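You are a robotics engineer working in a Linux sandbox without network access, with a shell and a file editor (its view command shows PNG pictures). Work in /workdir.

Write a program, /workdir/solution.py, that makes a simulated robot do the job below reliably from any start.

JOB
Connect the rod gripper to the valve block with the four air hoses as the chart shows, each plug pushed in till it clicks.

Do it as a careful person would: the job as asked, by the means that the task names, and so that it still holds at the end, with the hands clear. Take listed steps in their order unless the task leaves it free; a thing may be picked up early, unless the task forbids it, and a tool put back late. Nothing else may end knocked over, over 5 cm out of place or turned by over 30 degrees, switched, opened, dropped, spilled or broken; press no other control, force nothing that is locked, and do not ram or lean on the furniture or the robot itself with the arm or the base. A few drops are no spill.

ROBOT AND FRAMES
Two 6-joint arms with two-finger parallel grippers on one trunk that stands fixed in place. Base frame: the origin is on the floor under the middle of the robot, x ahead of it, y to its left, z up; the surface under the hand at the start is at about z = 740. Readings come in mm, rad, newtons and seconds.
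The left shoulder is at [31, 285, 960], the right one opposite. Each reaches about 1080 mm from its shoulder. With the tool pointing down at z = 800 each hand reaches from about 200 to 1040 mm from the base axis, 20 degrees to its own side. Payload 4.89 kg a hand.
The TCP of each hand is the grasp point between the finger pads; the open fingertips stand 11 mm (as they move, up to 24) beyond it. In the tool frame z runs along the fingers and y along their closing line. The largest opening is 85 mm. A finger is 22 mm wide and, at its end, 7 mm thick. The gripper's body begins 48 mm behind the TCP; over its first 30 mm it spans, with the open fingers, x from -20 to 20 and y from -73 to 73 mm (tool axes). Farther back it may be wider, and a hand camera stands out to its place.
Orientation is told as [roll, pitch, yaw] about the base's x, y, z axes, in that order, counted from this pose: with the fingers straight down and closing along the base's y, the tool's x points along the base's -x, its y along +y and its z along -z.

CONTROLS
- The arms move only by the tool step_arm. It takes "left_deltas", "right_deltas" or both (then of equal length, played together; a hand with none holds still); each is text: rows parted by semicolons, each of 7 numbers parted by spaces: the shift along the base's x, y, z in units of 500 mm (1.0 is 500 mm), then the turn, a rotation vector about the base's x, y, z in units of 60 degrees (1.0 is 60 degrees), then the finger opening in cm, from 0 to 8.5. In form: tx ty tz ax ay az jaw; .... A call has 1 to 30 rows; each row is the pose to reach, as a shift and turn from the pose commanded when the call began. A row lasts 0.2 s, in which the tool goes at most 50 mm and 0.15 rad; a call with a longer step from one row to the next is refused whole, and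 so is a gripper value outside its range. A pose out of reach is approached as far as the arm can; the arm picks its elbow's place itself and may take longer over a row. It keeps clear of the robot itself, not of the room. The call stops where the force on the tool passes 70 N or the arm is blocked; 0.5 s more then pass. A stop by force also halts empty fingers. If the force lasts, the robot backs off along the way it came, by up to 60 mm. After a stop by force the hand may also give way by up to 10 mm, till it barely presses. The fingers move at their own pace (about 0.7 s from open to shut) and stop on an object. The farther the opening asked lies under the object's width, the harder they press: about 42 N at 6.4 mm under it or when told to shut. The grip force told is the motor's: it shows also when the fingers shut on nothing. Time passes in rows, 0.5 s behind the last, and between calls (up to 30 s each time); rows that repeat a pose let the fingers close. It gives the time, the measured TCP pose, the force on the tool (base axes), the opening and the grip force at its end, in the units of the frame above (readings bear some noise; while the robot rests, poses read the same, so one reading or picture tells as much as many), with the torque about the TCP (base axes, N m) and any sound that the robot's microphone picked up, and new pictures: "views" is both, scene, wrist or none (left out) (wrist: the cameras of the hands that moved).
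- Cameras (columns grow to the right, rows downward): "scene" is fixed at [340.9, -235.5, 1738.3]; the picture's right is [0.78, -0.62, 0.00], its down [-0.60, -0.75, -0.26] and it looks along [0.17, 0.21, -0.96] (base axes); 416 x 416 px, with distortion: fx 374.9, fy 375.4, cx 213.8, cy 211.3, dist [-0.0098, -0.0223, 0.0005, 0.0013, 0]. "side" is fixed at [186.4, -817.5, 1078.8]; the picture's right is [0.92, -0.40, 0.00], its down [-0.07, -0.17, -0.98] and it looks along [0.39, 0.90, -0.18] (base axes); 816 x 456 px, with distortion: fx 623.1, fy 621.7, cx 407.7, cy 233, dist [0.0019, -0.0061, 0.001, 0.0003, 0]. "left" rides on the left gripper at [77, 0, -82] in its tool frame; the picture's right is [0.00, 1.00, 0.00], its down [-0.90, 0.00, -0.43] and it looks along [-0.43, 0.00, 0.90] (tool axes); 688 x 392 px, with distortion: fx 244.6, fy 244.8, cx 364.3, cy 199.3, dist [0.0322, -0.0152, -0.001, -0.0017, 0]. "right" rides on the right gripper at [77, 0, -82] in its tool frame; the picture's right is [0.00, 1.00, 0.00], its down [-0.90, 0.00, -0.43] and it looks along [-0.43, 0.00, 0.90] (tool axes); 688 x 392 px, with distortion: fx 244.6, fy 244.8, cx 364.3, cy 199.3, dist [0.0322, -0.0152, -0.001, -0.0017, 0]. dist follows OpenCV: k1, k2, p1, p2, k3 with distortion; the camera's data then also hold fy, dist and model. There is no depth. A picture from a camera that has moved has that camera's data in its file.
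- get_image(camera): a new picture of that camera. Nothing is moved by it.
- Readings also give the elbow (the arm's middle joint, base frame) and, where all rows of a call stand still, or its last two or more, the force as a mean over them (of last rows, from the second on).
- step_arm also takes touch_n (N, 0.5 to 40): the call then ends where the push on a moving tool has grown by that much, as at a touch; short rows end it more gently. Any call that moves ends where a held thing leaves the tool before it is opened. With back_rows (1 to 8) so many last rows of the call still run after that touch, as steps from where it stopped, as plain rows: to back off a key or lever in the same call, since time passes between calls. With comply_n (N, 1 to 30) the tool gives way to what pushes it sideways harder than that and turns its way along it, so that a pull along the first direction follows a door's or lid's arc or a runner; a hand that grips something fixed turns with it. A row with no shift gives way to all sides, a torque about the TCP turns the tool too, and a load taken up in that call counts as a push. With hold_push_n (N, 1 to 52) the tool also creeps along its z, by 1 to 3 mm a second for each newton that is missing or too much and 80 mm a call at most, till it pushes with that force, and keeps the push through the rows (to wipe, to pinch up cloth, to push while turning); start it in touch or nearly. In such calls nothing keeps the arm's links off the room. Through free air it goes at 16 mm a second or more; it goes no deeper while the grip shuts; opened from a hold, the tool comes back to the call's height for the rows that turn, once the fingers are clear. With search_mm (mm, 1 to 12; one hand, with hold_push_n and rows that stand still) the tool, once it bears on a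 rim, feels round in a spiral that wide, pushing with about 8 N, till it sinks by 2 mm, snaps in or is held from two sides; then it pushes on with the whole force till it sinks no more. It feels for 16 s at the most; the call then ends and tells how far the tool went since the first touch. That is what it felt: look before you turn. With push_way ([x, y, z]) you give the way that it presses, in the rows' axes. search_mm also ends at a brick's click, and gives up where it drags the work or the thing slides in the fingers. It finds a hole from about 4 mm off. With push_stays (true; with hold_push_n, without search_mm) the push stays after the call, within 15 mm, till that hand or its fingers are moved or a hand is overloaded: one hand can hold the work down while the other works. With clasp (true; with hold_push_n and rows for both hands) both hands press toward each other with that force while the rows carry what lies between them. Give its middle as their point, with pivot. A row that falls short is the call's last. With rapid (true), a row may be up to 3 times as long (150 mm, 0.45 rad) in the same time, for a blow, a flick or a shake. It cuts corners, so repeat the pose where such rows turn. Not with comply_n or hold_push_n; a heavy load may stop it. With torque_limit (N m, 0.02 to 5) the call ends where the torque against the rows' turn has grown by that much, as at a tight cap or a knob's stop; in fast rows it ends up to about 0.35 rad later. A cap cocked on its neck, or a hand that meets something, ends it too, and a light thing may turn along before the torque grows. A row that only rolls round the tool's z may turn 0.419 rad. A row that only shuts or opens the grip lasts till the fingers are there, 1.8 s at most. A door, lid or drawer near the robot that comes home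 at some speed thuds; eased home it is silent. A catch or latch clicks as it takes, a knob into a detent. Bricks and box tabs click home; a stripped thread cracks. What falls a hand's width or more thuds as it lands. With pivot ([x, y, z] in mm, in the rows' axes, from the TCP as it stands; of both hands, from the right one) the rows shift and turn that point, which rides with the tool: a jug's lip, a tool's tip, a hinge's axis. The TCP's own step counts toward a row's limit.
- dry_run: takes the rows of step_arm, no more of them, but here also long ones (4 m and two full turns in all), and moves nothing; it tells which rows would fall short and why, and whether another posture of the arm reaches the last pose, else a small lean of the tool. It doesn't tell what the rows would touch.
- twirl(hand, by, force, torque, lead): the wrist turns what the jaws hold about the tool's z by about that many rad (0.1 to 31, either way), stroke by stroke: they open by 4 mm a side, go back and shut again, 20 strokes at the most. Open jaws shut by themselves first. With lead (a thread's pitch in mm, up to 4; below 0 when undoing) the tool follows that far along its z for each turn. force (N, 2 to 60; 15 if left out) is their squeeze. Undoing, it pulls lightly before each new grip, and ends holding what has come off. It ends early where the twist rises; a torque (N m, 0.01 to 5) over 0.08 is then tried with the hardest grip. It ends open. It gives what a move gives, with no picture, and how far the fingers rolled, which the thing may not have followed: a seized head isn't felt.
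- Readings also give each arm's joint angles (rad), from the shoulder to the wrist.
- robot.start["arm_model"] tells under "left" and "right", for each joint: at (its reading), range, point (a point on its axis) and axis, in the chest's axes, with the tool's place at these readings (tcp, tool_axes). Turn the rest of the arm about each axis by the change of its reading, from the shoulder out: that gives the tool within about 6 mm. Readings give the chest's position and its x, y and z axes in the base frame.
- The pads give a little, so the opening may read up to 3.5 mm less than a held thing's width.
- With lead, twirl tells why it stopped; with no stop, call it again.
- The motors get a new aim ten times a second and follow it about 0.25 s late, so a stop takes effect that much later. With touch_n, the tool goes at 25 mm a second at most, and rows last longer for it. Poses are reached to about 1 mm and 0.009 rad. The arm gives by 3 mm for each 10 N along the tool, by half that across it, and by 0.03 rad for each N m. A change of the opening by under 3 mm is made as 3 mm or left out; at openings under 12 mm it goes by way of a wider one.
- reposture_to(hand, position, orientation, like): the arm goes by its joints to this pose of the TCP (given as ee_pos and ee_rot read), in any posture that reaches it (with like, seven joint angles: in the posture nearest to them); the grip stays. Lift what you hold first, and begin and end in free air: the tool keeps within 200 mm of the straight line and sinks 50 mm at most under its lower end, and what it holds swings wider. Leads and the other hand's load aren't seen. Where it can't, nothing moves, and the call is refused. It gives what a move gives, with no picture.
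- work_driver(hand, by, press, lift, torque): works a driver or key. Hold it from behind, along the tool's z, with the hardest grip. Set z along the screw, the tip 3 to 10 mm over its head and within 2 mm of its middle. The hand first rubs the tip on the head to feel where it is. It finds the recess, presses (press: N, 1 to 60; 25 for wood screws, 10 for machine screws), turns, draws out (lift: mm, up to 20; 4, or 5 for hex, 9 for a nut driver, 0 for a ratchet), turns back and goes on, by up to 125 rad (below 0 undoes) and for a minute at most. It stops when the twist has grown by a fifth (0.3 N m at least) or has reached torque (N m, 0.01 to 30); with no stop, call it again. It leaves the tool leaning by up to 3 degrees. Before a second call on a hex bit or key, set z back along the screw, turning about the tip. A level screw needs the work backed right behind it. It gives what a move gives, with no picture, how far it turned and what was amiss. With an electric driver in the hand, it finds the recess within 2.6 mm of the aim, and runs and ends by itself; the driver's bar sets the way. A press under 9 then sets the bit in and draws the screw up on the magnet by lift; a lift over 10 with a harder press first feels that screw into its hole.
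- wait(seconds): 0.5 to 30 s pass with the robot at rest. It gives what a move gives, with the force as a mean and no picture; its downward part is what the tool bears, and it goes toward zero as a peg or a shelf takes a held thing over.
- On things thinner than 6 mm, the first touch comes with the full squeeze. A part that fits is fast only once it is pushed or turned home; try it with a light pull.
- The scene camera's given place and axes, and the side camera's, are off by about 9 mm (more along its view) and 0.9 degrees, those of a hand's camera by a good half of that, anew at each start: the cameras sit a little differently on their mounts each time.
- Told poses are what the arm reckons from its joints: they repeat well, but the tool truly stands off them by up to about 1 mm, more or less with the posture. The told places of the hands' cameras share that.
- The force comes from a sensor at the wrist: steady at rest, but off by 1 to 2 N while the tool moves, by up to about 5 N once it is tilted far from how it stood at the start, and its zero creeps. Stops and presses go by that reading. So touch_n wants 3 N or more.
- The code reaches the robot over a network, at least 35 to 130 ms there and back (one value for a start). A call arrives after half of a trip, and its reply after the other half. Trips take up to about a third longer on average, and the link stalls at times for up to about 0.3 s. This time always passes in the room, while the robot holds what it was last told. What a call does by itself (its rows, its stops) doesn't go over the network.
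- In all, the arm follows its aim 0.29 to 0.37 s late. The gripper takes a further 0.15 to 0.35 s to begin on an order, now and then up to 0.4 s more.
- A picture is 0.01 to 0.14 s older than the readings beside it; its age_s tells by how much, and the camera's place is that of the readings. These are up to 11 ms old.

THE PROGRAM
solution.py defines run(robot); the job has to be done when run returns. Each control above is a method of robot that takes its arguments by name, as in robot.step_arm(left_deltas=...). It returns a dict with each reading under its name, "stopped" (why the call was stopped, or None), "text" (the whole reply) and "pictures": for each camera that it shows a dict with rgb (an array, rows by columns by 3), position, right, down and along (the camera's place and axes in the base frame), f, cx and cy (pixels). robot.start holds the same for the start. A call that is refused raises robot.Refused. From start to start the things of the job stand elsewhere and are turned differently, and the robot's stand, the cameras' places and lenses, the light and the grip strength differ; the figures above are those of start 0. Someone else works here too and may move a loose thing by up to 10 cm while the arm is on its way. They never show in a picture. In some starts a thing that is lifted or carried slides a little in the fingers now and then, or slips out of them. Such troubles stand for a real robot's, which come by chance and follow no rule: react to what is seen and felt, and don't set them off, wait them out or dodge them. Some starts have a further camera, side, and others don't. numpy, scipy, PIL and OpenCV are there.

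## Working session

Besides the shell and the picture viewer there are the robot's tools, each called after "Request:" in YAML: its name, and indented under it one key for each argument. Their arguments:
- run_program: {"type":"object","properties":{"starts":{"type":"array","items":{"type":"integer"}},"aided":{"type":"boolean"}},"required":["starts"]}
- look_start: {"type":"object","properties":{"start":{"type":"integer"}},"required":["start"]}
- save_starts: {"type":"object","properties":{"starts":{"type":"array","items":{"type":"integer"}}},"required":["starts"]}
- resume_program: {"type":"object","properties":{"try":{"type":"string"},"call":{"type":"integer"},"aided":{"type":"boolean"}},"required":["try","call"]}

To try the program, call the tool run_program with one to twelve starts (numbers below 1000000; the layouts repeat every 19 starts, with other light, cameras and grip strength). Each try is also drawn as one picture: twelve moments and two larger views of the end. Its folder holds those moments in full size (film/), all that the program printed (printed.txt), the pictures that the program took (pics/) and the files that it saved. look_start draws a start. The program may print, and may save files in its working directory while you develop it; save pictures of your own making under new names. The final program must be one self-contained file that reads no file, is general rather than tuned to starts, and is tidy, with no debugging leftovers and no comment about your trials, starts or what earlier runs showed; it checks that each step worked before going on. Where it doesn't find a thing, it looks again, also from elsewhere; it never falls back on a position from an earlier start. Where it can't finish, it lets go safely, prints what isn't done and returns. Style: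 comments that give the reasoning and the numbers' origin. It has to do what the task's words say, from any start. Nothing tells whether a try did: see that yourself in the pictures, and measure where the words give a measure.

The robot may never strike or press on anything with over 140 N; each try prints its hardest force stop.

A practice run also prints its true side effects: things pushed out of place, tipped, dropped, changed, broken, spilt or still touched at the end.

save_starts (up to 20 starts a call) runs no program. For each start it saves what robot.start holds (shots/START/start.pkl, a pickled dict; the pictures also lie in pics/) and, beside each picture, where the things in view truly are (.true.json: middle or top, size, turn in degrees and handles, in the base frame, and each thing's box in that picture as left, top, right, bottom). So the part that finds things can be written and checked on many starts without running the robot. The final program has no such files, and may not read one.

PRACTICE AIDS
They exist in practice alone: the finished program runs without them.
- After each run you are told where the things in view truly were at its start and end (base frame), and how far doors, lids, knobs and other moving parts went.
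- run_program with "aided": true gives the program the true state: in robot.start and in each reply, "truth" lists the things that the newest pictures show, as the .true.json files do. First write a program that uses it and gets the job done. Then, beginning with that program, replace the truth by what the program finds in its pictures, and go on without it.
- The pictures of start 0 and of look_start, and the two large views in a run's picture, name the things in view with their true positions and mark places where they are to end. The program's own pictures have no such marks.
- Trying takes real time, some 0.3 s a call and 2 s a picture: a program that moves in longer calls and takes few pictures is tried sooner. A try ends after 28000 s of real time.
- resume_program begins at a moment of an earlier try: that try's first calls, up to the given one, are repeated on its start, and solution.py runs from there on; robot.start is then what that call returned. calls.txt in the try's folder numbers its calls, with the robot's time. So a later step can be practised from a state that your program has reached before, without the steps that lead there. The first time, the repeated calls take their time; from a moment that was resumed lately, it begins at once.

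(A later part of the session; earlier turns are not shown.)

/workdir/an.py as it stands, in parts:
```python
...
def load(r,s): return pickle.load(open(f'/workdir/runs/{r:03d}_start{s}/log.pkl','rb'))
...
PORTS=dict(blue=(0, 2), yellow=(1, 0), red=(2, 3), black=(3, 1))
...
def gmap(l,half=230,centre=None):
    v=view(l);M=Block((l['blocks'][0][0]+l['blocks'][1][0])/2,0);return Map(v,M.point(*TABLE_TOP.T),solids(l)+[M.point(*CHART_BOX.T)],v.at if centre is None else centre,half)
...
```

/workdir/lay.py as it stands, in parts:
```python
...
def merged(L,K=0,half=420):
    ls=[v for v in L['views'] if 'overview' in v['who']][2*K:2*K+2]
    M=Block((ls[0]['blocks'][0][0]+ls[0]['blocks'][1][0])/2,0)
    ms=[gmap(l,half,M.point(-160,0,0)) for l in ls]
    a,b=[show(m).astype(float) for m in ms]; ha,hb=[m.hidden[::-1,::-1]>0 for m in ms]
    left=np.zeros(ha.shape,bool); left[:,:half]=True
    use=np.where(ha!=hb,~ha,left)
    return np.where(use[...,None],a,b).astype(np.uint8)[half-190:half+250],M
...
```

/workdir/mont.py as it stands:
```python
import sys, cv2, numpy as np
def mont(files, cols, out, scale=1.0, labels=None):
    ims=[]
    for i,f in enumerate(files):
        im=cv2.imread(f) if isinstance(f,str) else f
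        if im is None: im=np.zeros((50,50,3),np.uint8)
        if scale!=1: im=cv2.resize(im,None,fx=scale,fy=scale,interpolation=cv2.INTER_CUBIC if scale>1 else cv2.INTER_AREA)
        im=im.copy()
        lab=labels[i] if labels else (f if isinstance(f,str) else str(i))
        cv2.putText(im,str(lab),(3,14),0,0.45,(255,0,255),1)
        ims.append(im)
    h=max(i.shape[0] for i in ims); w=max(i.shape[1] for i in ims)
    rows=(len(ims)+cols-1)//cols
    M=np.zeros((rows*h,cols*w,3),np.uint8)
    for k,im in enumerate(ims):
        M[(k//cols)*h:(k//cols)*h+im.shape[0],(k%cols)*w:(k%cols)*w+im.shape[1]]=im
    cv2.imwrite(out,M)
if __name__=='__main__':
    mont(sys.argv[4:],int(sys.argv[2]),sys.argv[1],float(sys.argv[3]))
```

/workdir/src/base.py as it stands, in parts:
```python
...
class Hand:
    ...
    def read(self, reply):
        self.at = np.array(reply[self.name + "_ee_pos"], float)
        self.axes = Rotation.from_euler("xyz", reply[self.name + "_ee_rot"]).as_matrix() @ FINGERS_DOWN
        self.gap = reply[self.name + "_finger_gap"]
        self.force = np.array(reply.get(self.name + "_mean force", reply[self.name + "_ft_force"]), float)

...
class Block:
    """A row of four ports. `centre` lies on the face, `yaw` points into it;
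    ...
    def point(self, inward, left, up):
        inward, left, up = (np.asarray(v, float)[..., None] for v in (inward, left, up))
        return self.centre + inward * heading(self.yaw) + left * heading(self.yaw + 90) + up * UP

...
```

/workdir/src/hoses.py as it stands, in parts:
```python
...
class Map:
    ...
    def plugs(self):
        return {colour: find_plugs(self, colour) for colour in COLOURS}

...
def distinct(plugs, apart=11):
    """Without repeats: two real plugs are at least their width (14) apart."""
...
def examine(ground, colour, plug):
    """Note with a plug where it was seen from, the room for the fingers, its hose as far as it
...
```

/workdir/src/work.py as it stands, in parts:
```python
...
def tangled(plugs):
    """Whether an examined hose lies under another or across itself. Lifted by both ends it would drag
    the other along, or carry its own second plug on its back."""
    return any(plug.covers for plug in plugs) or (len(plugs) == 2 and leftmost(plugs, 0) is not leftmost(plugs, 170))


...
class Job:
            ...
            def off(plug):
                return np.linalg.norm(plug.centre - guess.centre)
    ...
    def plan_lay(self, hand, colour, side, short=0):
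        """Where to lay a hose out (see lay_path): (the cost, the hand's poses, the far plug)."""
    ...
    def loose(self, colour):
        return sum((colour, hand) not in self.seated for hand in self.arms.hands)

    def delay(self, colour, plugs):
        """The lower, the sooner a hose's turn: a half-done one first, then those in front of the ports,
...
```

```bash
cd /workdir && sed -n 275,450p src/work.py
```

```text
                plug = fit_plug(ground, colour, ground.unknown(colour), home, [(9, 6), (3, 6), (1, 3)])
                inward, left, _ = block.local(plug.centre) - block.local(home.centre)
                self.note("port", colour, hand.name, (colour, hand) in self.seated, plug.score, inward, left)
                if plug.score < 0.4 or inward < -3.5:
                    self.seated.discard((colour, hand))
                if (colour, hand) not in self.seated and plug.score > 0.6 and abs(left) < 3:
                    stuck.append((colour, hand, SEATED + inward))
        for colour, hand, depth in stuck:
            if self.unplug(hand, colour, depth):
                self.plug_in(hand, colour)

    # ----------------------------------------------------------------- handling
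    def shut(self, hand, at, axes, width):
        """Shut the fingers, and open them again unless they hold something that wide (the pads give by 2)."""
        opening, hand.jaw = hand.jaw, 0
        self.go(hand, at, axes, rest=3)
        if not width - 2.5 < hand.gap < width + 1.5:
            hand.jaw = opening
            self.go(hand, hand.aim[0], rest=3)
        return hand.holding

    def pinch(self, hand, at, axes, width):
        """Feel for the table and shut the fingers just over it; whether they hold something that wide."""
        self.go(hand, [*at[:2], min(hand.aim[0][2], at[2] + 13)], axes, rest=1)
        self.go(hand, at - 4 * UP, axes, step=1.5, touch_n=4)
        felt = hand.at[2]
        # A fingertip on another hose stops 6 mm early.
        if felt < at[2] + 2.5 and self.shut(hand, [*at[:2], felt + 0.7], axes, width):
            return True
        self.note("missed", felt - at[2], hand.gap)
        self.rise(hand, CARRY)
        return False

    def was_missed(self, at):
        return any(np.linalg.norm(at - place) < 5 for place in self.missed[-6:])

    def takeable(self, hand, plug):
        play, left, opening = plug.slots
        at, axes = grip_pose(sleeve_of(plug, left))
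        return play > 0.4 and not self.was_missed(at) and self.can_take(hand, at, axes, opening)

    def take(self, hand, spot):
        """Grip the sleeve that lies under the open fingers, and lift it; whether they got it."""
        if not self.pinch(hand, *grip_pose(spot), 2 * PLUG_RADIUS):
            return False
        hand.tip = held_points()[0]
        self.note("held", hand, hand.gap)
        self.rise(hand, CARRY)
        return True

    def grasp(self, hand, colour, plug):
        """Take an examined plug, after a last look from close by; whether the fingers got it."""
        _, left, hand.jaw = plug.slots
        at, axes = grip_pose(sleeve_of(plug, left))
        if not self.travel(hand, at + 38 * UP, axes):
            return False
        ground = self.ground(hand, plug.centre, 70)
        near = fit_plug(ground, colour, ground.unknown(colour), plug, [(9, 12), (3, 4), (0.8, 2)])
        # A plug that lies raised seems to be farther off in this flatter view.
        def slant(place):
            return (plug.centre - place)[:2] / (place[2] - LYING)
        parallax, offset = slant(ground.eye) - slant(plug.eye), (near.centre - plug.centre)[:2]
        raised = offset @ parallax / (parallax @ parallax)
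        self.note("hover", colour, plug, near, raised, np.linalg.norm(offset - raised * parallax))
        if near.score < 0.6 or raised < -4 or np.linalg.norm(offset - raised * parallax) > 3:
            return False
        raised = raised if raised > 2.5 else 0.0
        near.centre[:2] -= raised * slant(ground.eye)
        return self.take(hand, sleeve_of(near, left))

    def fetch(self, hand, colour, guess):
        """Try to get the plug expected at `guess` into the hand."""
        for _ in range(3):
            seen = None if hand.holding else self.look_down(hand, colour, guess)
            if seen is None:
                break
            guess = seen[1]
            self.note("plug", colour, hand.name, guess, *guess.slots)
            if not self.takeable(hand, guess):
                break
            if not self.grasp(hand, colour, guess):
                self.missed.append(grip_pose(sleeve_of(guess, guess.slots[1]))[0])
        return hand.holding

    def best_hold(self, colour, ground, plug):
        """Where to pinch the hose behind a plug: as near to it as the fingers have room, and best behind what
        lies on it. Returns (how far behind the plug's grip, the hand that reaches it, its pose and opening) or None."""
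        hose, holds = plug.hose, []
        cover = max((length for _, length in plug.covers), default=-99)
        for k in range(2, len(hose) - 2):
            spot = Plug(hose[k, :3], hose[k - 2:k + 3, 3].mean())
            play, left, opening = finger_slots(ground, spot, 3)
            at, axes = grip_pose(Plug(spot.point(0, left), spot.yaw))
            along = np.linspace(-9, 9, 7)[:, None]
            alone = (ground.value(ground.masks[colour], spot.point(along, [0])).min()
                     - ground.value(ground.any, spot.point(along, [-6, 6])).mean())
            cost = (k + 12 * max(2 - play, 0) + 60 * max(0.9 - alone, 0) + 50 * self.was_missed(at)
                    + 15 * (k * STRIDE < cover + 15))
            holds += [(cost + hand.overreach(at, axes) / 100, k * STRIDE + PLUG_HALF - GRIP_BACK, hand, at, axes, opening)
                      for hand in self.arms.hands]
        return next((hold[1:] for hold in sorted(holds, key=lambda hold: hold[0]) if self.can_take(*hold[2:])), None)

    def let_go(self, hand, back=0):
        hand.jaw = hand.gap + 11
        self.go(hand, hand.at, rest=3)
        self.go(hand, hand.at + 45 * UP - back * heading(self.middle.yaw), step=15)

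    def spots(self):
        """Level places on the table between the robot and the chart, as shifts from the origin."""
        return self.middle.point(*box(np.arange(-270, 11, 7), np.arange(-480, 481, 7), [0]).T) * [1, 1, 0]

    def astray(self, points):
        """How far a low hand would be too near the blocks, or a plug too near the table's edge, at these places."""
        inward, left, _ = np.moveaxis(self.middle.local(points), -1, 0)
        return np.max([np.minimum(inward + 75, 310 - abs(left)), inward - 40, -270 - inward, abs(left) - 530, 0 * left], axis=0)

    def plan_lay(self, hand, colour, side, short=0):
        """Where to lay a hose out (see lay_path): (the cost, the hand's poses, the far plug)."""
        room, spots, plans = self.room(colour), self.spots(), []
        taker = self.arms.right if side > 0 else self.arms.left
        for yaw in self.middle.yaw + side * np.arange(-20, 61, 20):
            poses, far = lay_path(yaw, side, short)
            def least(points):
                return room(points[:, None] + spots).min(0)
            # The fingers need 20 beside the far plug, which may land 30 off; it tilts if its hose lies on another.
            beside = least(far.point([15, -10, -30]))
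            cost = 3 * np.maximum(50 - beside, 0) + 8 * np.maximum(28 - beside, 0)
            cost += 1.5 * np.maximum(20 - least(far.point([-55, -80, -105])), 0)
            grip, grip_axes = grip_pose(sleeve_of(far))
            cost += (1 if short else 5) * np.maximum(taker.overreach(grip + spots, grip_axes) + 25, 0)
            cost += 20 * sum(np.maximum(hand.overreach(at + spots, axes) + 5, 0) for at, axes in poses)
            # The held plug ends up there, and the loop between the two may hang a little over the table's edge.
            held = Plug(poses[-1][0] * [1, 1, 0] + far.centre + (short + GRIP_BACK) * heading(yaw), yaw)
            loop = self.middle.local((held.point(-250) + far.point(-250)) / 2 + spots)
            cost += 10 * (self.astray(far.centre + spots) + self.astray(held.centre + spots))
            cost += np.maximum(-380 - loop[:, 0], 0) + np.maximum(abs(loop[:, 1]) - 620, 0)
            if short:
                cost += 3 * np.maximum(35 - least(held.point([15, -10, -30, -short])), 0)
            # A place that was tried before is no remedy.
            cost += sum(3 * np.maximum(50 - np.linalg.norm(spots - spot, axis=1), 0) for spot in self.laid[colour][-3:])
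            cost += 0.08 * abs(self.middle.local(spots)[:, 1]) + 0.3 * abs(yaw - self.middle.yaw - side * 20)
            spot = spots[cost.argmin()]
            plans.append((cost.min(), [(at + spot, axes) for at, axes in poses], Plug(far.centre + spot, far.yaw)))
        return min(plans, key=lambda plan: plan[0])

    def hoist(self, hand, short):
        """Lift a hose by one end till it hangs free; whether it does. Thus it slips out from under the others."""
        if not self.draw_back(hand):
            return False
        (x, y, _), axes = hand.aim
        top = TABLE + 570 - short
        lower = [z for z in np.arange(CARRY, top - 100, 20) if hand.overreach([x, y, z], axes) < 0]
        # With the plug turned upward, a second one that rides on the hose falls off. The arm can take
        # that pose from 545 to 620 ahead, up to 220 over the middle.
        above = [np.clip(x, 545, 620), hand.side * max(hand.side * y, -220), top], tool_axes(self.middle.yaw, 35 if short else 70)
        return all(hand.holding and self.carry({hand: pose}) for pose in (([x, y, max(lower, default=CARRY)], axes), above))

    def lay_out(self, hand, colour, side, short=0):
        """Hoist the held hose and lay it on open table, with the held end still in the hand; its far plug, or None."""
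        cost, poses, far = self.plan_lay(hand, colour, side, short)
        self.laid[colour].append(far.centre * [1, 1, 0])
        self.note("lay", colour, hand.name, side, short, cost, far)
        inmost = min([hand.aim[0]] + [at for at, _ in poses], key=lambda at: hand.side * at[1])
        # 70 more than for a hand, since the hose swings out.
        if not (self.give_way(self.arms.other(hand), inmost - [0, hand.side * 70, 0], FINGERS_DOWN) and self.hoist(hand, short)):
            return None
        for k, pose in enumerate(poses):
            if hand.holding:
                self.go(hand, *pose, step=16, rest=0 if k else 5)
        self.note("laid", colour, far)
        return far if hand.holding else None

    def open_up(self, colour, ends):
        """Pinch a hose neither of whose plugs can be grasped, and lay it out in the open."""
        for hand, plug in ends:
            seen = self.look_down(hand, colour, plug, wide=True)
```

```bash
cd /workdir && cat src/hoses.py src/shapes.py src/held.py
```

```text
# ------------------------------------------------------- hoses and their plugs
# A plug, along its axis from its middle (measured in the hand cameras): taper from
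# -21, coloured sleeve from -16 to -1, metal collar to 9, nipple to 21.
PLUG_RADIUS = 7.0
PLUG_HALF = 21.0
GRIP_BACK = 11.5        # the pads' middle behind the plug's: 8 mm are left to the block when it is home
HOSE_LENGTH = 466.0     # between the plugs
STRIDE = 6.0            # between the points of a traced hose
LYING = TABLE + PLUG_RADIUS
COLOURS = ("red", "yellow", "blue", "black")
CLEAR_FIT = 0.72        # free plugs fit to 0.75 and better, bends and crossings to 0.7 at most


class Plug:
    def __init__(self, centre, yaw, score=0.0):
        self.centre, self.yaw, self.score = np.array(centre, float), (float(yaw) + 180) % 360 - 180, score

    def point(self, along, left=0.0):
        along, left = (np.asarray(v, float)[..., None] for v in (along, left))
        return self.centre + along * heading(self.yaw) + left * heading(self.yaw + 90)


def sleeve_of(plug, left=0.0):
    return Plug(plug.point(-GRIP_BACK, left), plug.yaw)


def box(xs, ys, zs):
    return np.array(list(itertools.product(xs, ys, zs)), float)


def colour_masks(rgb, background):
    """Each hose colour's share (0 to 1) in each pixel. The hoses' channel contrasts are
    about 0.45, and 0.18 where half a pixel is table. Black has at most half of the table's
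    light, and shadows have two thirds at least."""
    r, g, b = np.moveaxis(rgb, -1, 0)
    def share(more, less):
        return np.clip(((more - less) / (more + less + 0.15) - 0.07) / 0.22, 0, 1)
    yellow, blue = share(g, b), share(b, r)
    red = share(r, g) * (1 - yellow)
    black = np.clip((0.64 - rgb.max(-1) / background) / 0.16, 0, 1) * (1 - np.max([red, yellow, blue], 0))
    return dict(red=red, yellow=yellow, blue=blue, black=black)


class Map:
    """A view laid out on the level of lying plugs, a pixel to the mm, and split by hose colour.
    What the `solids` cover or lies outside the `field` (all given by corner points) is marked as hidden."""

    def __init__(self, view, field, solids, centre, half, level=LYING):
        self.eye, self.level, self.origin = view.at, level, np.round(centre[:2]) - half
        steps = np.arange(2 * half + 1)
        grid = np.stack(np.broadcast_arrays(self.origin[0] + steps[:, None], self.origin[1] + steps, level), -1)
        rgb = view.sample(view.rgb, grid)
        hidden = np.ones(grid.shape[:2], np.uint8)
        self.paint(hidden, field, 0)
        hidden[np.isnan(rgb[..., 0])] = 1
        for solid in solids:
            if solid[:, 2].min() < self.eye[2] - 10:
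                self.paint(hidden, np.minimum(solid, [np.inf, np.inf, self.eye[2] - 10]), 1)
        self.rgb = rgb = cv2.GaussianBlur(np.nan_to_num(rgb), (0, 0), 0.6)
        self.hidden = cv2.dilate(hidden, np.ones((5, 5))).astype(np.float32)
        # Closing over 41 mm wipes out even two plugs side by side and leaves the table's own shading.
        light = cv2.GaussianBlur(rgb.mean(2), (0, 0), 1.5) * (1 - self.hidden)
        background = cv2.morphologyEx(light, cv2.MORPH_CLOSE, np.ones((41, 41))) + 1e-3
        self.masks = {name: mask * (1 - self.hidden) for name, mask in colour_masks(rgb, background).items()}
        self.masks["black"] *= background > 0.4
        self.any = np.minimum(sum(self.masks.values()), 1)

    def pixels(self, points):
        way = np.asarray(points) - self.eye
        onto = self.eye[:2] + way[..., :2] * (self.level - self.eye[2]) / way[..., 2:]
        return (onto - self.origin)[..., ::-1]

    def paint(self, image, corners, value):
        cv2.fillConvexPoly(image, cv2.convexHull(np.round(self.pixels(corners)).astype(np.int32)), value)

    def value(self, image, points, outside=0.0):
        return pick(image, self.pixels(points), outside)

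    def unknown(self, colour):
        """Where a hose of that colour could be without being seen."""
        return np.minimum(self.hidden + self.any - self.masks[colour], 1).clip(0)

    def plugs(self):
        return {colour: find_plugs(self, colour) for colour in COLOURS}

    def taken(self, colours=COLOURS):
        """Where these hoses lie, with their plugs' metal ends, which no colour shows."""
        taken = (sum(self.masks[colour] for colour in colours) > 0.6).astype(np.float32)
        for plug in itertools.chain(*(self.plugs[colour] for colour in colours)):
            if plug.score > CLEAR_FIT:
                for reach, half in ((9, 6.5), (PLUG_HALF, 3)):
                    self.paint(taken, plug.point(*box([0, reach], [-half, half], [0]).T[:2]), 1)
        return taken

    def free(self):
        return clearance(self.taken() + self.hidden)


def plug_probes():
    """Rows of (along, across, radius there, coloured or not, weight) about a plug's outline."""
    parts = [([-15, -11, -7, -2.2], [-5.5, -2, 2, 5.5], 7, 1, 3.0),     # sleeve
             ([-18.5], [-4.4, 4.4], 5.8, 1, 0.5),                       # taper
             ([-24, -28, -32], [-1.2, 1.2], 3, 1, 1.0),                 # hose
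             ([0.2, 2.5, 6], [-4.5, -1.5, 1.5, 4.5], 7, 0, 2.5),        # collar
             ([-14, -10, -6, -2], [-8.2, 8.2], 0, 0, 1.0),              # beside the sleeve
             ([-20.5], [-7.2, 7.2], 0, 0, 0.5),                         # beside the taper
             ([-24.5, -28], [-5.3, 5.3], 0, 0, 1.5)]                    # beside the hose
    rows = np.array([(u, v, r, on, weight / len(us) / len(vs))
                     for us, vs, r, on, weight in parts for u in us for v in vs])
    return rows / [1, 1, 1, 1, rows[:, 4].sum()]


PROBES = plug_probes()


def plug_likeness(ground, colour, unknown, centres, axes):
    """How well plugs at these middles and axes would explain the map: 1 at best."""
    along, across, radius, coloured, weight = PROBES.T
    sideways = np.cross(axes, ground.eye - centres)
    sideways /= np.linalg.norm(sideways, axis=-1, keepdims=True)
    facing = np.cross(sideways, axes)
    bulge = np.sqrt(np.maximum(radius ** 2 - across ** 2, 0))
    points = centres[:, None] + sum(part[:, None] * way[:, None]
                                    for part, way in ((along, axes), (across, sideways), (bulge, facing)))
    seen, doubt = np.moveaxis(ground.value(np.dstack([ground.masks[colour], unknown]), points), -1, 0)
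    wrong = abs(seen - coloured) * (1 - doubt) + doubt * (0.15 + 0.35 * coloured)
    # Most probes also fit a bare hose, which can't fill the sleeve, or a sleeve
    # taken crosswise, which has no hose behind it.
    sleeve, hose = (1 - wrong[:, (radius == r) & (coloured == 1)].mean(1) for r in (7, 3))
    return (1 - wrong @ weight) * sleeve * (0.5 + 0.5 * hose)


def fit_plug(ground, colour, unknown, plug, rounds):
    """The best fit near `plug`; `rounds` lists (reach in mm, reach in degrees) of ever finer searches."""
    for reach, turn in rounds:
        shifts = np.linspace(-reach, reach, 7)
        trials = box(shifts, shifts, np.linspace(-turn, turn, max(7, int(turn / 5) + 1)))
        centres, yaws = plug.centre + trials * [1, 1, 0], np.radians(plug.yaw + trials[:, 2])
        scores = plug_likeness(ground, colour, unknown, centres, np.column_stack([np.cos(yaws), np.sin(yaws), 0 * yaws]))
        # Averaging the near-best steadies the result against the pixel grain.
        share = np.exp((scores - scores.max()) / 0.004) * (abs(trials[:, 2] - trials[scores.argmax(), 2]) < 25)
        shift = share @ trials / share.sum()
        plug = Plug(plug.centre + shift * [1, 1, 0], plug.yaw + shift[2], scores.max())
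    return plug


def find_plugs(ground, colour):
    """The plugs of that colour in the map, the clearest first."""
    unknown = ground.unknown(colour)
    disc = cv2.getStructuringElement(cv2.MORPH_ELLIPSE, (13, 13)).astype(np.float32)
    full = cv2.filter2D(ground.masks[colour], -1, disc / disc.sum())
    found = []
    for _ in range(14):
        i, j = np.unravel_index(full.argmax(), full.shape)
        if full[i, j] < 0.68:       # a hose alone fills 0.55 of the disc
            break
        cv2.circle(full, (int(j), int(i)), 11, 0, -1)
        sleeve = np.array([*(ground.origin + [i, j]), ground.level])
        trials = box([-3, 0, 3], [-3, 0, 3], np.arange(0, 360, 10))
        axes = np.array([heading(yaw) for yaw in trials[:, 2]])
        centres = sleeve + trials * [1, 1, 0] + 9 * axes
        best = plug_likeness(ground, colour, unknown, centres, axes).argmax()
        plug = fit_plug(ground, colour, unknown, Plug(centres[best], trials[best, 2]), [(3, 12), (1.2, 4)])
        # Where two ends cross, they look like a plug the other way round; but its hose breaks off.
        if plug.score > 0.45 and broken_off(ground, colour, follow(ground, colour, plug, 80))[-1]:
            plug.score *= 0.7
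        found.append(plug)
    return distinct([plug for plug in found if plug.score > 0.45])


def distinct(plugs, apart=11):
    """Without repeats: two real plugs are at least their width (14) apart."""
    kept = []
    for plug in sorted(plugs, key=lambda p: -p.score):
        if all(np.linalg.norm(plug.point(-9) - other.point(-9)) > apart for other in kept):
            kept.append(plug)
    return kept


def follow(ground, colour, plug, length):
    """The likeliest way of the hose from a plug backward, as rows of (x, y, z, heading toward the plug).
    Many paths are grown at once; the one that stays on the colour with the least bending wins."""
    worth = cv2.GaussianBlur(ground.masks[colour] + 0.5 * ground.unknown(colour), (0, 0), 1.5)
    bends = np.arange(-24, 25, 4)
    paths = np.array([[[*plug.point(-PLUG_HALF)[:2], TABLE + 3, plug.yaw]]])
    scores = np.zeros(1)
    for _ in range(int(length / STRIDE)):
        yaws = (paths[:, -1, 3, None] + bends).ravel()
        paths = np.repeat(paths, len(bends), 0)
        ends = paths[:, -1, :3] - STRIDE * np.column_stack([np.cos(np.radians(yaws)), np.sin(np.radians(yaws)), 0 * yaws])
        scores = (scores[:, None] - (bends / 30) ** 2).ravel() + ground.value(worth, ends, 0.5)
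        order = np.argsort(-scores)
        cells = np.round(np.column_stack([ends[:, :2] / 2, yaws / 8]))[order]
        keep = order[np.sort(np.unique(cells, axis=0, return_index=True)[1])[:60]]
        paths = np.concatenate([paths[keep], np.column_stack([ends, yaws])[keep, None]], 1)
        scores = scores[keep]
    return paths[0]


def broken_off(ground, colour, path):
    """For each point of a path whether it is lost by then: a hose runs on under other things, but not over bare table."""
    return np.cumsum(ground.value(ground.masks[colour] + ground.unknown(colour), path[:, :3], 1) < 0.3) > 2


def examine(ground, colour, plug):
    """Note with a plug where it was seen from, the room for the fingers, its hose as far as it
    shows (`hose`), and which other hoses lie on that, how far from the plug (`covers`)."""
    plug.eye, plug.slots = ground.eye, finger_slots(ground, sleeve_of(plug), PLUG_RADIUS)
    path = follow(ground, colour, plug, HOSE_LENGTH / 2 + 30)
    shown = (ground.value(ground.masks[colour], path[:, :3]) > 0.4) & ~broken_off(ground, colour, path)
    plug.hose = path[:np.flatnonzero(shown).max(initial=0) + 1]
    corners = np.vstack([plug.point(-2), plug.hose[:, :3]])
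    lengths = np.arange(-18, STRIDE * (len(plug.hose) - 1), 1.5)
    knots = [-19, *STRIDE * np.arange(len(plug.hose))]
    line = np.column_stack([np.interp(lengths, knots, coordinate) for coordinate in corners.T])
    gaps = ground.value(ground.masks[colour], line) < 0.3
    under = {other: lengths[gaps & (ground.value(ground.masks[other], line) > 0.6)] for other in COLOURS}
    # A hose across covers four of these points; a single one is only a dark seam.
    plug.covers = [(other, length) for other in COLOURS if len(under[other]) > 1 for length in under[other]]
    return plug


def clearance(taken):
    """Each pixel's distance from the edge of what is taken; specks under 3 mm don't count."""
    solid = cv2.morphologyEx((taken > 0.5).astype(np.uint8), cv2.MORPH_OPEN, np.ones((3, 3)))
    return cv2.distanceTransform(1 - solid, cv2.DIST_L2, 5) - 0.5


def finger_slots(ground, spot, radius):
    """Where the fingers (22 by 7) best come down beside a round thing at `spot`:
    (the play that leaves them, how far the hand is left of the spot, the opening)."""
    # Under 6 mm from the thing, so that no second hose fits in between.
    inner = np.arange(radius + 1.5, radius + 5.6, 0.5)
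    along = np.linspace(-8.5, 8.5, 9)[:, None]
    plays = [ground.value(ground.free, spot.point(along, side * (inner + 3.5))).min(0) - 3.5 for side in (1, -1)]
    left, right = (inner[np.minimum(play, 3).argmax()] for play in plays)
    return min(play.max() for play in plays), (left - right) / 2, left + right


# ------------------------------------------------------- what stands in the way
def gripper_solids(at, axes, gap):
    """Convex parts of a hand: each finger with its links, and the body with the camera.
    Sizes are from the job sheet; the fingertips advance from 11 to 24 as they shut."""
    tip = 24.3 - 13.3 * (gap / 85) ** 3
    parts = []
    for side in (-1, 1):
        pad = box([-11.5, 11.5], [gap / 2 - 0.5, gap / 2 + 8], [tip, tip - 38])
        links = np.vstack([box([-11.5, 11.5], [gap / 2, gap / 2 + 14], [tip - 18]),
                           box([-20, 20], [gap / 2 - 8, gap / 2 + 32], [tip - 46]), box([-20, 20], [5, 75], [-62])])
        parts += [pad * [1, side, 1], links * [1, side, 1]]
    parts.append(np.vstack([box([-20, 20], [-75, 75], [-48]), box([-55, 55], [-75, 75], [-85, -220])]))
    parts.append(box([55, 105], [-35, 35], [-65, -130]))
    return [at + part @ axes.T for part in parts]


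# Boxes of a block as (inward, half width, height over the table), triangulated
# from the hand cameras: its base plate, its body, and the valves or jaws on top.
BLOCK_BOXES = [((-7, 92), 96, 9), ((-3, 85), 79, 84), ((20, 85), 79, 152)]


# As (inward, left, up) from midway between the blocks' ports, and measured in the hand cameras:
# the table top, and the room in which the chart stands, which is as colourful as the hoses.
TABLE_TOP = box([-372, 300], [-645, 645], [-PORT_HEIGHT])
CHART_BOX = box([105, 350], [-330, 330], [-PORT_HEIGHT, 340])


def block_solids(block):
    return [block.point(*box(inward, [-half, half], np.array([0, height]) - PORT_HEIGHT).T)
            for inward, half, height in BLOCK_BOXES]


def touches(boxes, at, axes, gap, margin=3.0):
    """Whether a hand in this pose would come within `margin` of a box (corner points, nearly square to the base)."""
    points = np.vstack([(share * part[:, None] + (1 - share) * part).reshape(-1, 3)
                        for part in gripper_solids(at, axes, gap) for share in (0.15, 0.3, 0.5)])
    return any(((points > corners.min(0) - margin) & (points < corners.max(0) + margin)).all(1).any()
               for corners in boxes)


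# ------------------------------------------------------------ the plug in hand
GRIP_TILT = 7.0         # keeps the hand's body off the valves, with both ends of the pads on the plug
TIP_DROP = 25.2         # the fingertips' lowest edge under the TCP at that tilt


def grip_pose(spot):
    """The hand's pose with the fingertips on the table and `spot` (a place and heading) between the pads."""
    axes = tool_axes(spot.yaw, GRIP_TILT)
    return np.array([*(spot.centre - (TIP_DROP - PLUG_RADIUS) * axes[:, 2])[:2], TABLE + TIP_DROP]), axes


def held_points(ahead=0.0, up=0.0, pitch=0.0):
    """In the tool's frame, for a plug that has slid and pitched so much in the pads: its tip,
    and the upper front edges of its nipple and of its sleeve."""
    at, axes = grip_pose(Plug([0, 0, LYING], 0))
    points = np.array([[PLUG_HALF, 0, 0], [20, 0, 3], [-1.3, 0, 6.8]]) + [GRIP_BACK, 0, 0]
    return (Rotation.from_euler("y", -pitch, degrees=True).apply(points) + [ahead, 0, LYING + up] - at) @ axes


def held_edges(view, port):
    """The heights on the face at which the camera sees those two edges of a plug held just before
    a `port`: the nipple's against the dark hole, the sleeve's against the bright collar.
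    None if the plug hides the hole."""
    heights, across = np.arange(9, -30, -0.2), np.arange(-8, 8.1, 0.2)
    face = view.sample(view.rgb, port.point(0, across, heights[:, None]), 0)
    # The nipple mirrors the room in stripes, of which one is always bright.
    line = face[:, abs(across) < 1.6].mean(2).max(1)
    # Between the hole (radius 4) and the brass ring (7.5) the face shows.
    field = np.median(face[abs(heights - 1) < 3][:, abs(abs(across) - 5.85) < 0.65].mean(2))
    darkest = np.where(abs(heights - 1.3) < 2.3, line, np.inf).argmin()
    if line[darkest] > 0.6 * field:
        return None
    nipple = heights[darkest + np.argmax(line[darkest:] > 0.6 * line[darkest] + 0.4 * field)]
    # Every sleeve is dark in at least one channel.
    fall = ndimage.gaussian_filter1d(face[:, abs(across) < 2.5].min(2).mean(1), 2.5, order=1)
    return nipple, heights[np.where(abs(nipple - heights - 15) < 7, fall, np.inf).argmin()]


def held_lie(view, port, edges):
    """The (ahead, up, pitch) of the held plug that explain these edges. They are seen to 0.4 mm;
    a grasp leaves about 1.5 and 0.8 mm, and a sliding plug pitches by some 10 degrees."""
    eye = port.local(view.at)
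    def misfit(lie):
        rays = port.local(view.from_tool(held_points(*lie)[1:])) - eye
        return [*(eye[2] - eye[0] * rays[:, 2] / rays[:, 0] - edges) / 0.4, *lie / [1.5, 0.8, 10]]
    return optimize.least_squares(misfit, np.zeros(3)).x
```

```bash
cd /workdir && cat an.py seq.py lay.py
```

```text
import pickle,sys,os,glob
exec(''.join(open(f'/workdir/src/{n}.py').read() for n in('base','calib','hoses','chart','shapes','held','work')))
from mont import mont
np.set_printoptions(precision=1,suppress=True,linewidth=200)
def load(r,s): return pickle.load(open(f'/workdir/runs/{r:03d}_start{s}/log.pkl','rb'))
def view(l): return View(dict(l['pic'],rgb=cv2.imdecode(l['pic']['png'],1)),l['tool'],l['camera'])
def raw(l): return cv2.imdecode(l['pic']['png'],1)[...,::-1]
def at(L,n): return min(L['views'],key=lambda l:abs(l['n']-n))
def moves(L,a,b):
    for m in L['moves']:
        if a<=m['n']<=b:
            print(m['n'],'t%.0f'%m['t'],[w for w in m['who'] if w!='go'][-1],*[f'{h[0]} {g} e{p-g} F{f} gap{gap}' for h,(g,p,f,gap) in m['hands'].items()],(m['stopped'] or '')[:28],m['heard'] or '')
def tplugs(l,c=''): return [t for t in l['truth'] or [] if 'plug' in t['name'] and c in t['name']]
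PORTS=dict(blue=(0, 2), yellow=(1, 0), red=(2, 3), black=(3, 1))
def solids(l):
    S=gripper_solids(*l['tool'],l['gap'])[:4]+gripper_solids(*l['other'][:3])
    B=[Block(*b) for b in l['blocks']]
    for b in B:S+=block_solids(b)
    for c,h in l['seated']:
        b=B[h=='right'];S.append(b.port(PORTS[c][h=='right'])-b.centre+b.point(*box([-33,0],[-8,8],[-8,8]).T))
    return S
def gmap(l,half=230,centre=None):
    v=view(l);M=Block((l['blocks'][0][0]+l['blocks'][1][0])/2,0);return Map(v,M.point(*TABLE_TOP.T),solids(l)+[M.point(*CHART_BOX.T)],v.at if centre is None else centre,half)
def show(m,taken=None):
    im=np.clip(m.rgb*170,0,255); im[m.hidden>0]*=[0.6,1,0.6]
    if taken is not None: im[(taken>0)&(m.hidden==0)]=im[(taken>0)&(m.hidden==0)]*0.6+[100,0,100]
    return np.ascontiguousarray(im.astype(np.uint8)[::-1,::-1,::-1])

def rawv(r,s,ns,cols=2,scale=1):
    L=load(r,s); ls=[at(L,n) for n in ns]
    mont([np.ascontiguousarray(raw(l)[::-1,::-1]) for l in ls],cols,'v/a.png',scale,[f"{s} {l['n']} {l['cam']} {l['who'][-2:]}" for l in ls])
def rawm(items,cols=2,scale=1):
    ims=[];labs=[]
    for r,s,n in items:
        l=at(load(r,s),n); ims.append(np.ascontiguousarray(raw(l)[::-1,::-1])); labs.append(f"{s} {l['n']} {l['cam']} {l['who'][-2:-1]}")
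    mont(ims,cols,'v/a.png',scale,labs)
exec(open('/workdir/lay.py').read().split("if __name__")[0])
ims=[];labs=[]
for a in sys.argv[1:]:
    r,s,lo,hi=map(int,a.split(':')); L=load(r,s)
    ls=[v for v in L['views'] if 'overview' in v['who']]
    for K in range(lo,min(hi,len(ls)//2)):
        im,M=merged(L,K); n=ls[2*K]['n']; nx=ls[2*K+2]['n'] if 2*K+2<len(ls) else 9999
        ev=[x.split() for x in L['notes'] if n<=int(x.split()[0])<nx]
        lab=''.join(w[3][:3]+':' if w[2]=='hose' else dict(held='G',pull='P',missed='x',hooked='H',regrip='R',unplug='U',lay='L').get(w[2],'+' if 'snap' in w else '') for w in ev if len(w)>2)
        ims.append(np.ascontiguousarray(im[:400])); labs.append(f'{s} K{K} n{n} {lab}')
mont(ims,4,'v/a.png',0.47,labs)
exec(open('/workdir/an.py').read())
def merged(L,K=0,half=420):
    ls=[v for v in L['views'] if 'overview' in v['who']][2*K:2*K+2]
    M=Block((ls[0]['blocks'][0][0]+ls[0]['blocks'][1][0])/2,0)
    ms=[gmap(l,half,M.point(-160,0,0)) for l in ls]
    a,b=[show(m).astype(float) for m in ms]; ha,hb=[m.hidden[::-1,::-1]>0 for m in ms]
    left=np.zeros(ha.shape,bool); left[:,:half]=True
    use=np.where(ha!=hb,~ha,left)
    return np.where(use[...,None],a,b).astype(np.uint8)[half-190:half+250],M
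if __name__=='__main__':
    ims=[];labs=[]
    for s in range(19):
        r=17 if os.path.exists(f'runs/017_start{s}') else 18
        im,M=merged(load(r,s)); ims.append(np.ascontiguousarray(im)); labs.append(f'{s} {M.centre[:2].round()}')
    mont(ims,4,'v/a.png',0.47,labs)
```

```bash
cd /workdir && cat > off.py <<'EOF'
exec(open('/workdir/lay.py').read().split("if __name__")[0])
import time
class R: pass
def job_for(L,K,s):
    st=pickle.load(open(f'shots/{s%19}/start.pkl','rb')) if os.path.exists(f'shots/{s%19}/start.pkl') else pickle.load(open('shots/0/start.pkl','rb'))
    r=R(); r.start=st; J=Job(r)
    ls=[v for v in L['views'] if 'overview' in v['who']][2*K:2*K+2]
    for h,b in zip(J.arms.hands,ls[0]['blocks']): J.blocks[h]=Block(*b)
    l,rr=J.blocks.values(); J.middle=Block((l.centre+rr.centre)/2,(l.yaw+rr.yaw)/2)
    J.ports={c:dict(zip(J.arms.hands,p)) for c,p in PORTS.items()}
    J.seated={(c,J.arms.left if h=='left' else J.arms.right) for c,h in ls[0]['seated']}
    found={c:[] for c in J.ports if J.loose(c)}
    for l in ls:
        g=gmap(l,420,l['tool'][0]); J.maps.append(g)
        for c in found:
            for p in g.plugs[c]:
                p.score-=2e-4*np.linalg.norm((p.centre-g.eye)[:2]); found[c].append(examine(g,c,p))
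    return J,{c:distinct(p)[:J.loose(c)] for c,p in found.items()}
if __name__=='__main__':
  ims=[];labs=[]
  for s in map(int,sys.argv[1:]):
    r=17 if os.path.exists(f'runs/017_start{s}') else 18
    L=load(r,s); t=time.process_time(); J,found=job_for(L,0,s); t1=time.process_time()
    D={c:round(J.delay(c,p)) for c,p in found.items()}; t2=time.process_time()
    c=min(D,key=D.get)
    im,M=merged(L,0); im=np.ascontiguousarray(im)
    def px(p): 
        q=M.point(-160,0,0); return (int(420-(p[1]-q[1])),int(190-(p[0]-q[0])))
    out=[]
    for h in J.arms.hands:
        cost,poses,far=J.plan_lay(h,c,h.side); out.append((h.name,round(cost),far.centre[:2].round().tolist(),round(far.yaw)))
        col=(255,0,255) if h.side>0 else (0,255,0)
        cv2.line(im,px(far.point(21)),px(far.point(-120)),col,2); cv2.circle(im,px(far.centre),8,col,2); cv2.circle(im,px(poses[-1][0]),8,col,-1)
    print(s,D,{k:tangled(p) for k,p in found.items() if tangled(p)},out,'%.1f %.1f'%(t1-t,t2-t1))
    ims.append(im);labs.append(f'{s} {c}')
  mont(ims,3,'v/a.png',0.6,labs)
EOF
ls shots | head -30 | tr '\n' ' '; python3 off.py 0 1 3 4 5 13 15 17 18
```

```text
0 1 10 11 12 13 14 15 16 17 18 2 3 4 5 6 7 8 9 0 {'blue': 318, 'yellow': 247, 'red': 70, 'black': 659} {'blue': True, 'black': True} [('left', 10, [528.0, 78.0], -22), ('right', 10, [528.0, 71.0], 22)] 2.9 0.8
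1 {'blue': 374, 'yellow': 153, 'red': 323, 'black': 198} {'blue': True, 'red': True} [('left', 16, [577.0, 156.0], -22), ('right', 21, [479.0, 135.0], 42)] 2.3 0.6
3 {'blue': 255, 'yellow': 389, 'red': 54, 'black': 158} {} [('left', 11, [534.0, -37.0], -22), ('right', 16, [534.0, -100.0], 22)] 2.1 1.0
4 {'blue': 62, 'yellow': 167, 'red': 566, 'black': 471} {'red': True} [('left', 8, [527.0, -102.0], -22), ('right', 3, [520.0, -39.0], 22)] 2.7 0.7
5 {'blue': 377, 'yellow': 151, 'red': 47, 'black': 527} {'blue': True, 'black': True} [('left', 0, [520.0, 3.0], -22), ('right', 1, [478.0, 10.0], 22)] 2.8 0.7
13 {'blue': 37, 'yellow': 212, 'red': 92, 'black': 161} {} [('left', 19, [452.0, -188.0], -62), ('right', 0, [613.0, -97.0], 22)] 2.4 0.0
15 {'blue': 415, 'yellow': 450, 'red': 306, 'black': 450} {'blue': True, 'red': True} [('left', 1, [499.0, 60.0], -22), ('right', 4, [527.0, 95.0], 22)] 1.9 0.5
17 {'blue': 122, 'yellow': 190, 'red': 65, 'black': 270} {'blue': True} [('left', 0, [478.0, -48.0], -22), ('right', 0, [478.0, -48.0], 22)] 2.2 0.6
18 {'blue': 30, 'yellow': 243, 'red': 132, 'black': 257} {'yellow': True} [('left', 0, [578.0, -97.0], -22), ('right', 0, [578.0, -97.0], 22)] 2.5 0.7
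```

View /workdir/v/a.png

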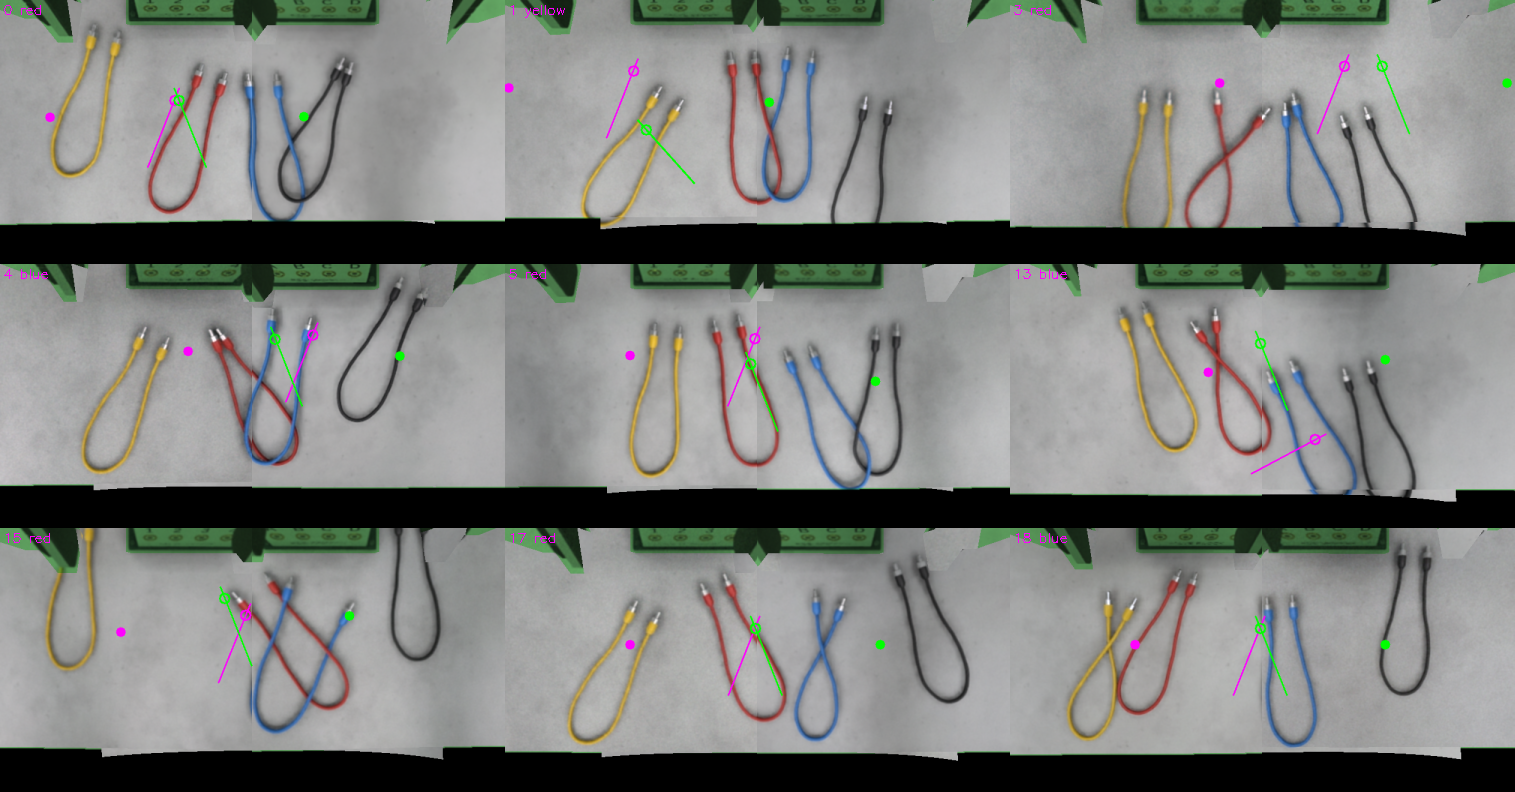

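```bash
cd /workdir && cat > q1.py <<'EOF'
exec(open('/workdir/off.py').read().split("if __name__=='__main__':\n  ims")[0])
ims=[];labs=[]
for s in (3,13,17,18):
    r=17 if os.path.exists(f'runs/017_start{s}') else 18
    L=load(r,s); J,found=job_for(L,0,s)
    im,M=merged(L,0); im=np.ascontiguousarray(im); q=M.point(-160,0,0)
    px=lambda p:(int(420-(p[1]-q[1])),int(190-(p[0]-q[0])))
    for c,ps in found.items():
        for k,p in enumerate(ps):
            for h in p.hose: cv2.circle(im,px(h),1,[(255,0,255),(0,255,0)][k],-1)
        print(s,c,[len(p.hose) for p in ps],tangled(ps))
    ims.append(im);labs.append(str(s))
mont(ims,2,'v/a.png',0.9,labs)
EOF
python3 q1.py
```

```text
3 blue [33, 28] False
3 yellow [31, 33] False
3 red [35, 35] False
3 black [25, 29] False
13 blue [35, 30] False
13 yellow [44, 44] False
13 red [44, 44] False
13 black [32, 29] False
17 blue [44, 44] True
17 yellow [44, 44] False
17 red [44, 44] False
17 black [44, 44] False
18 blue [44, 44] False
18 yellow [44, 44] True
18 red [44, 44] False
18 black [44, 44] False
```

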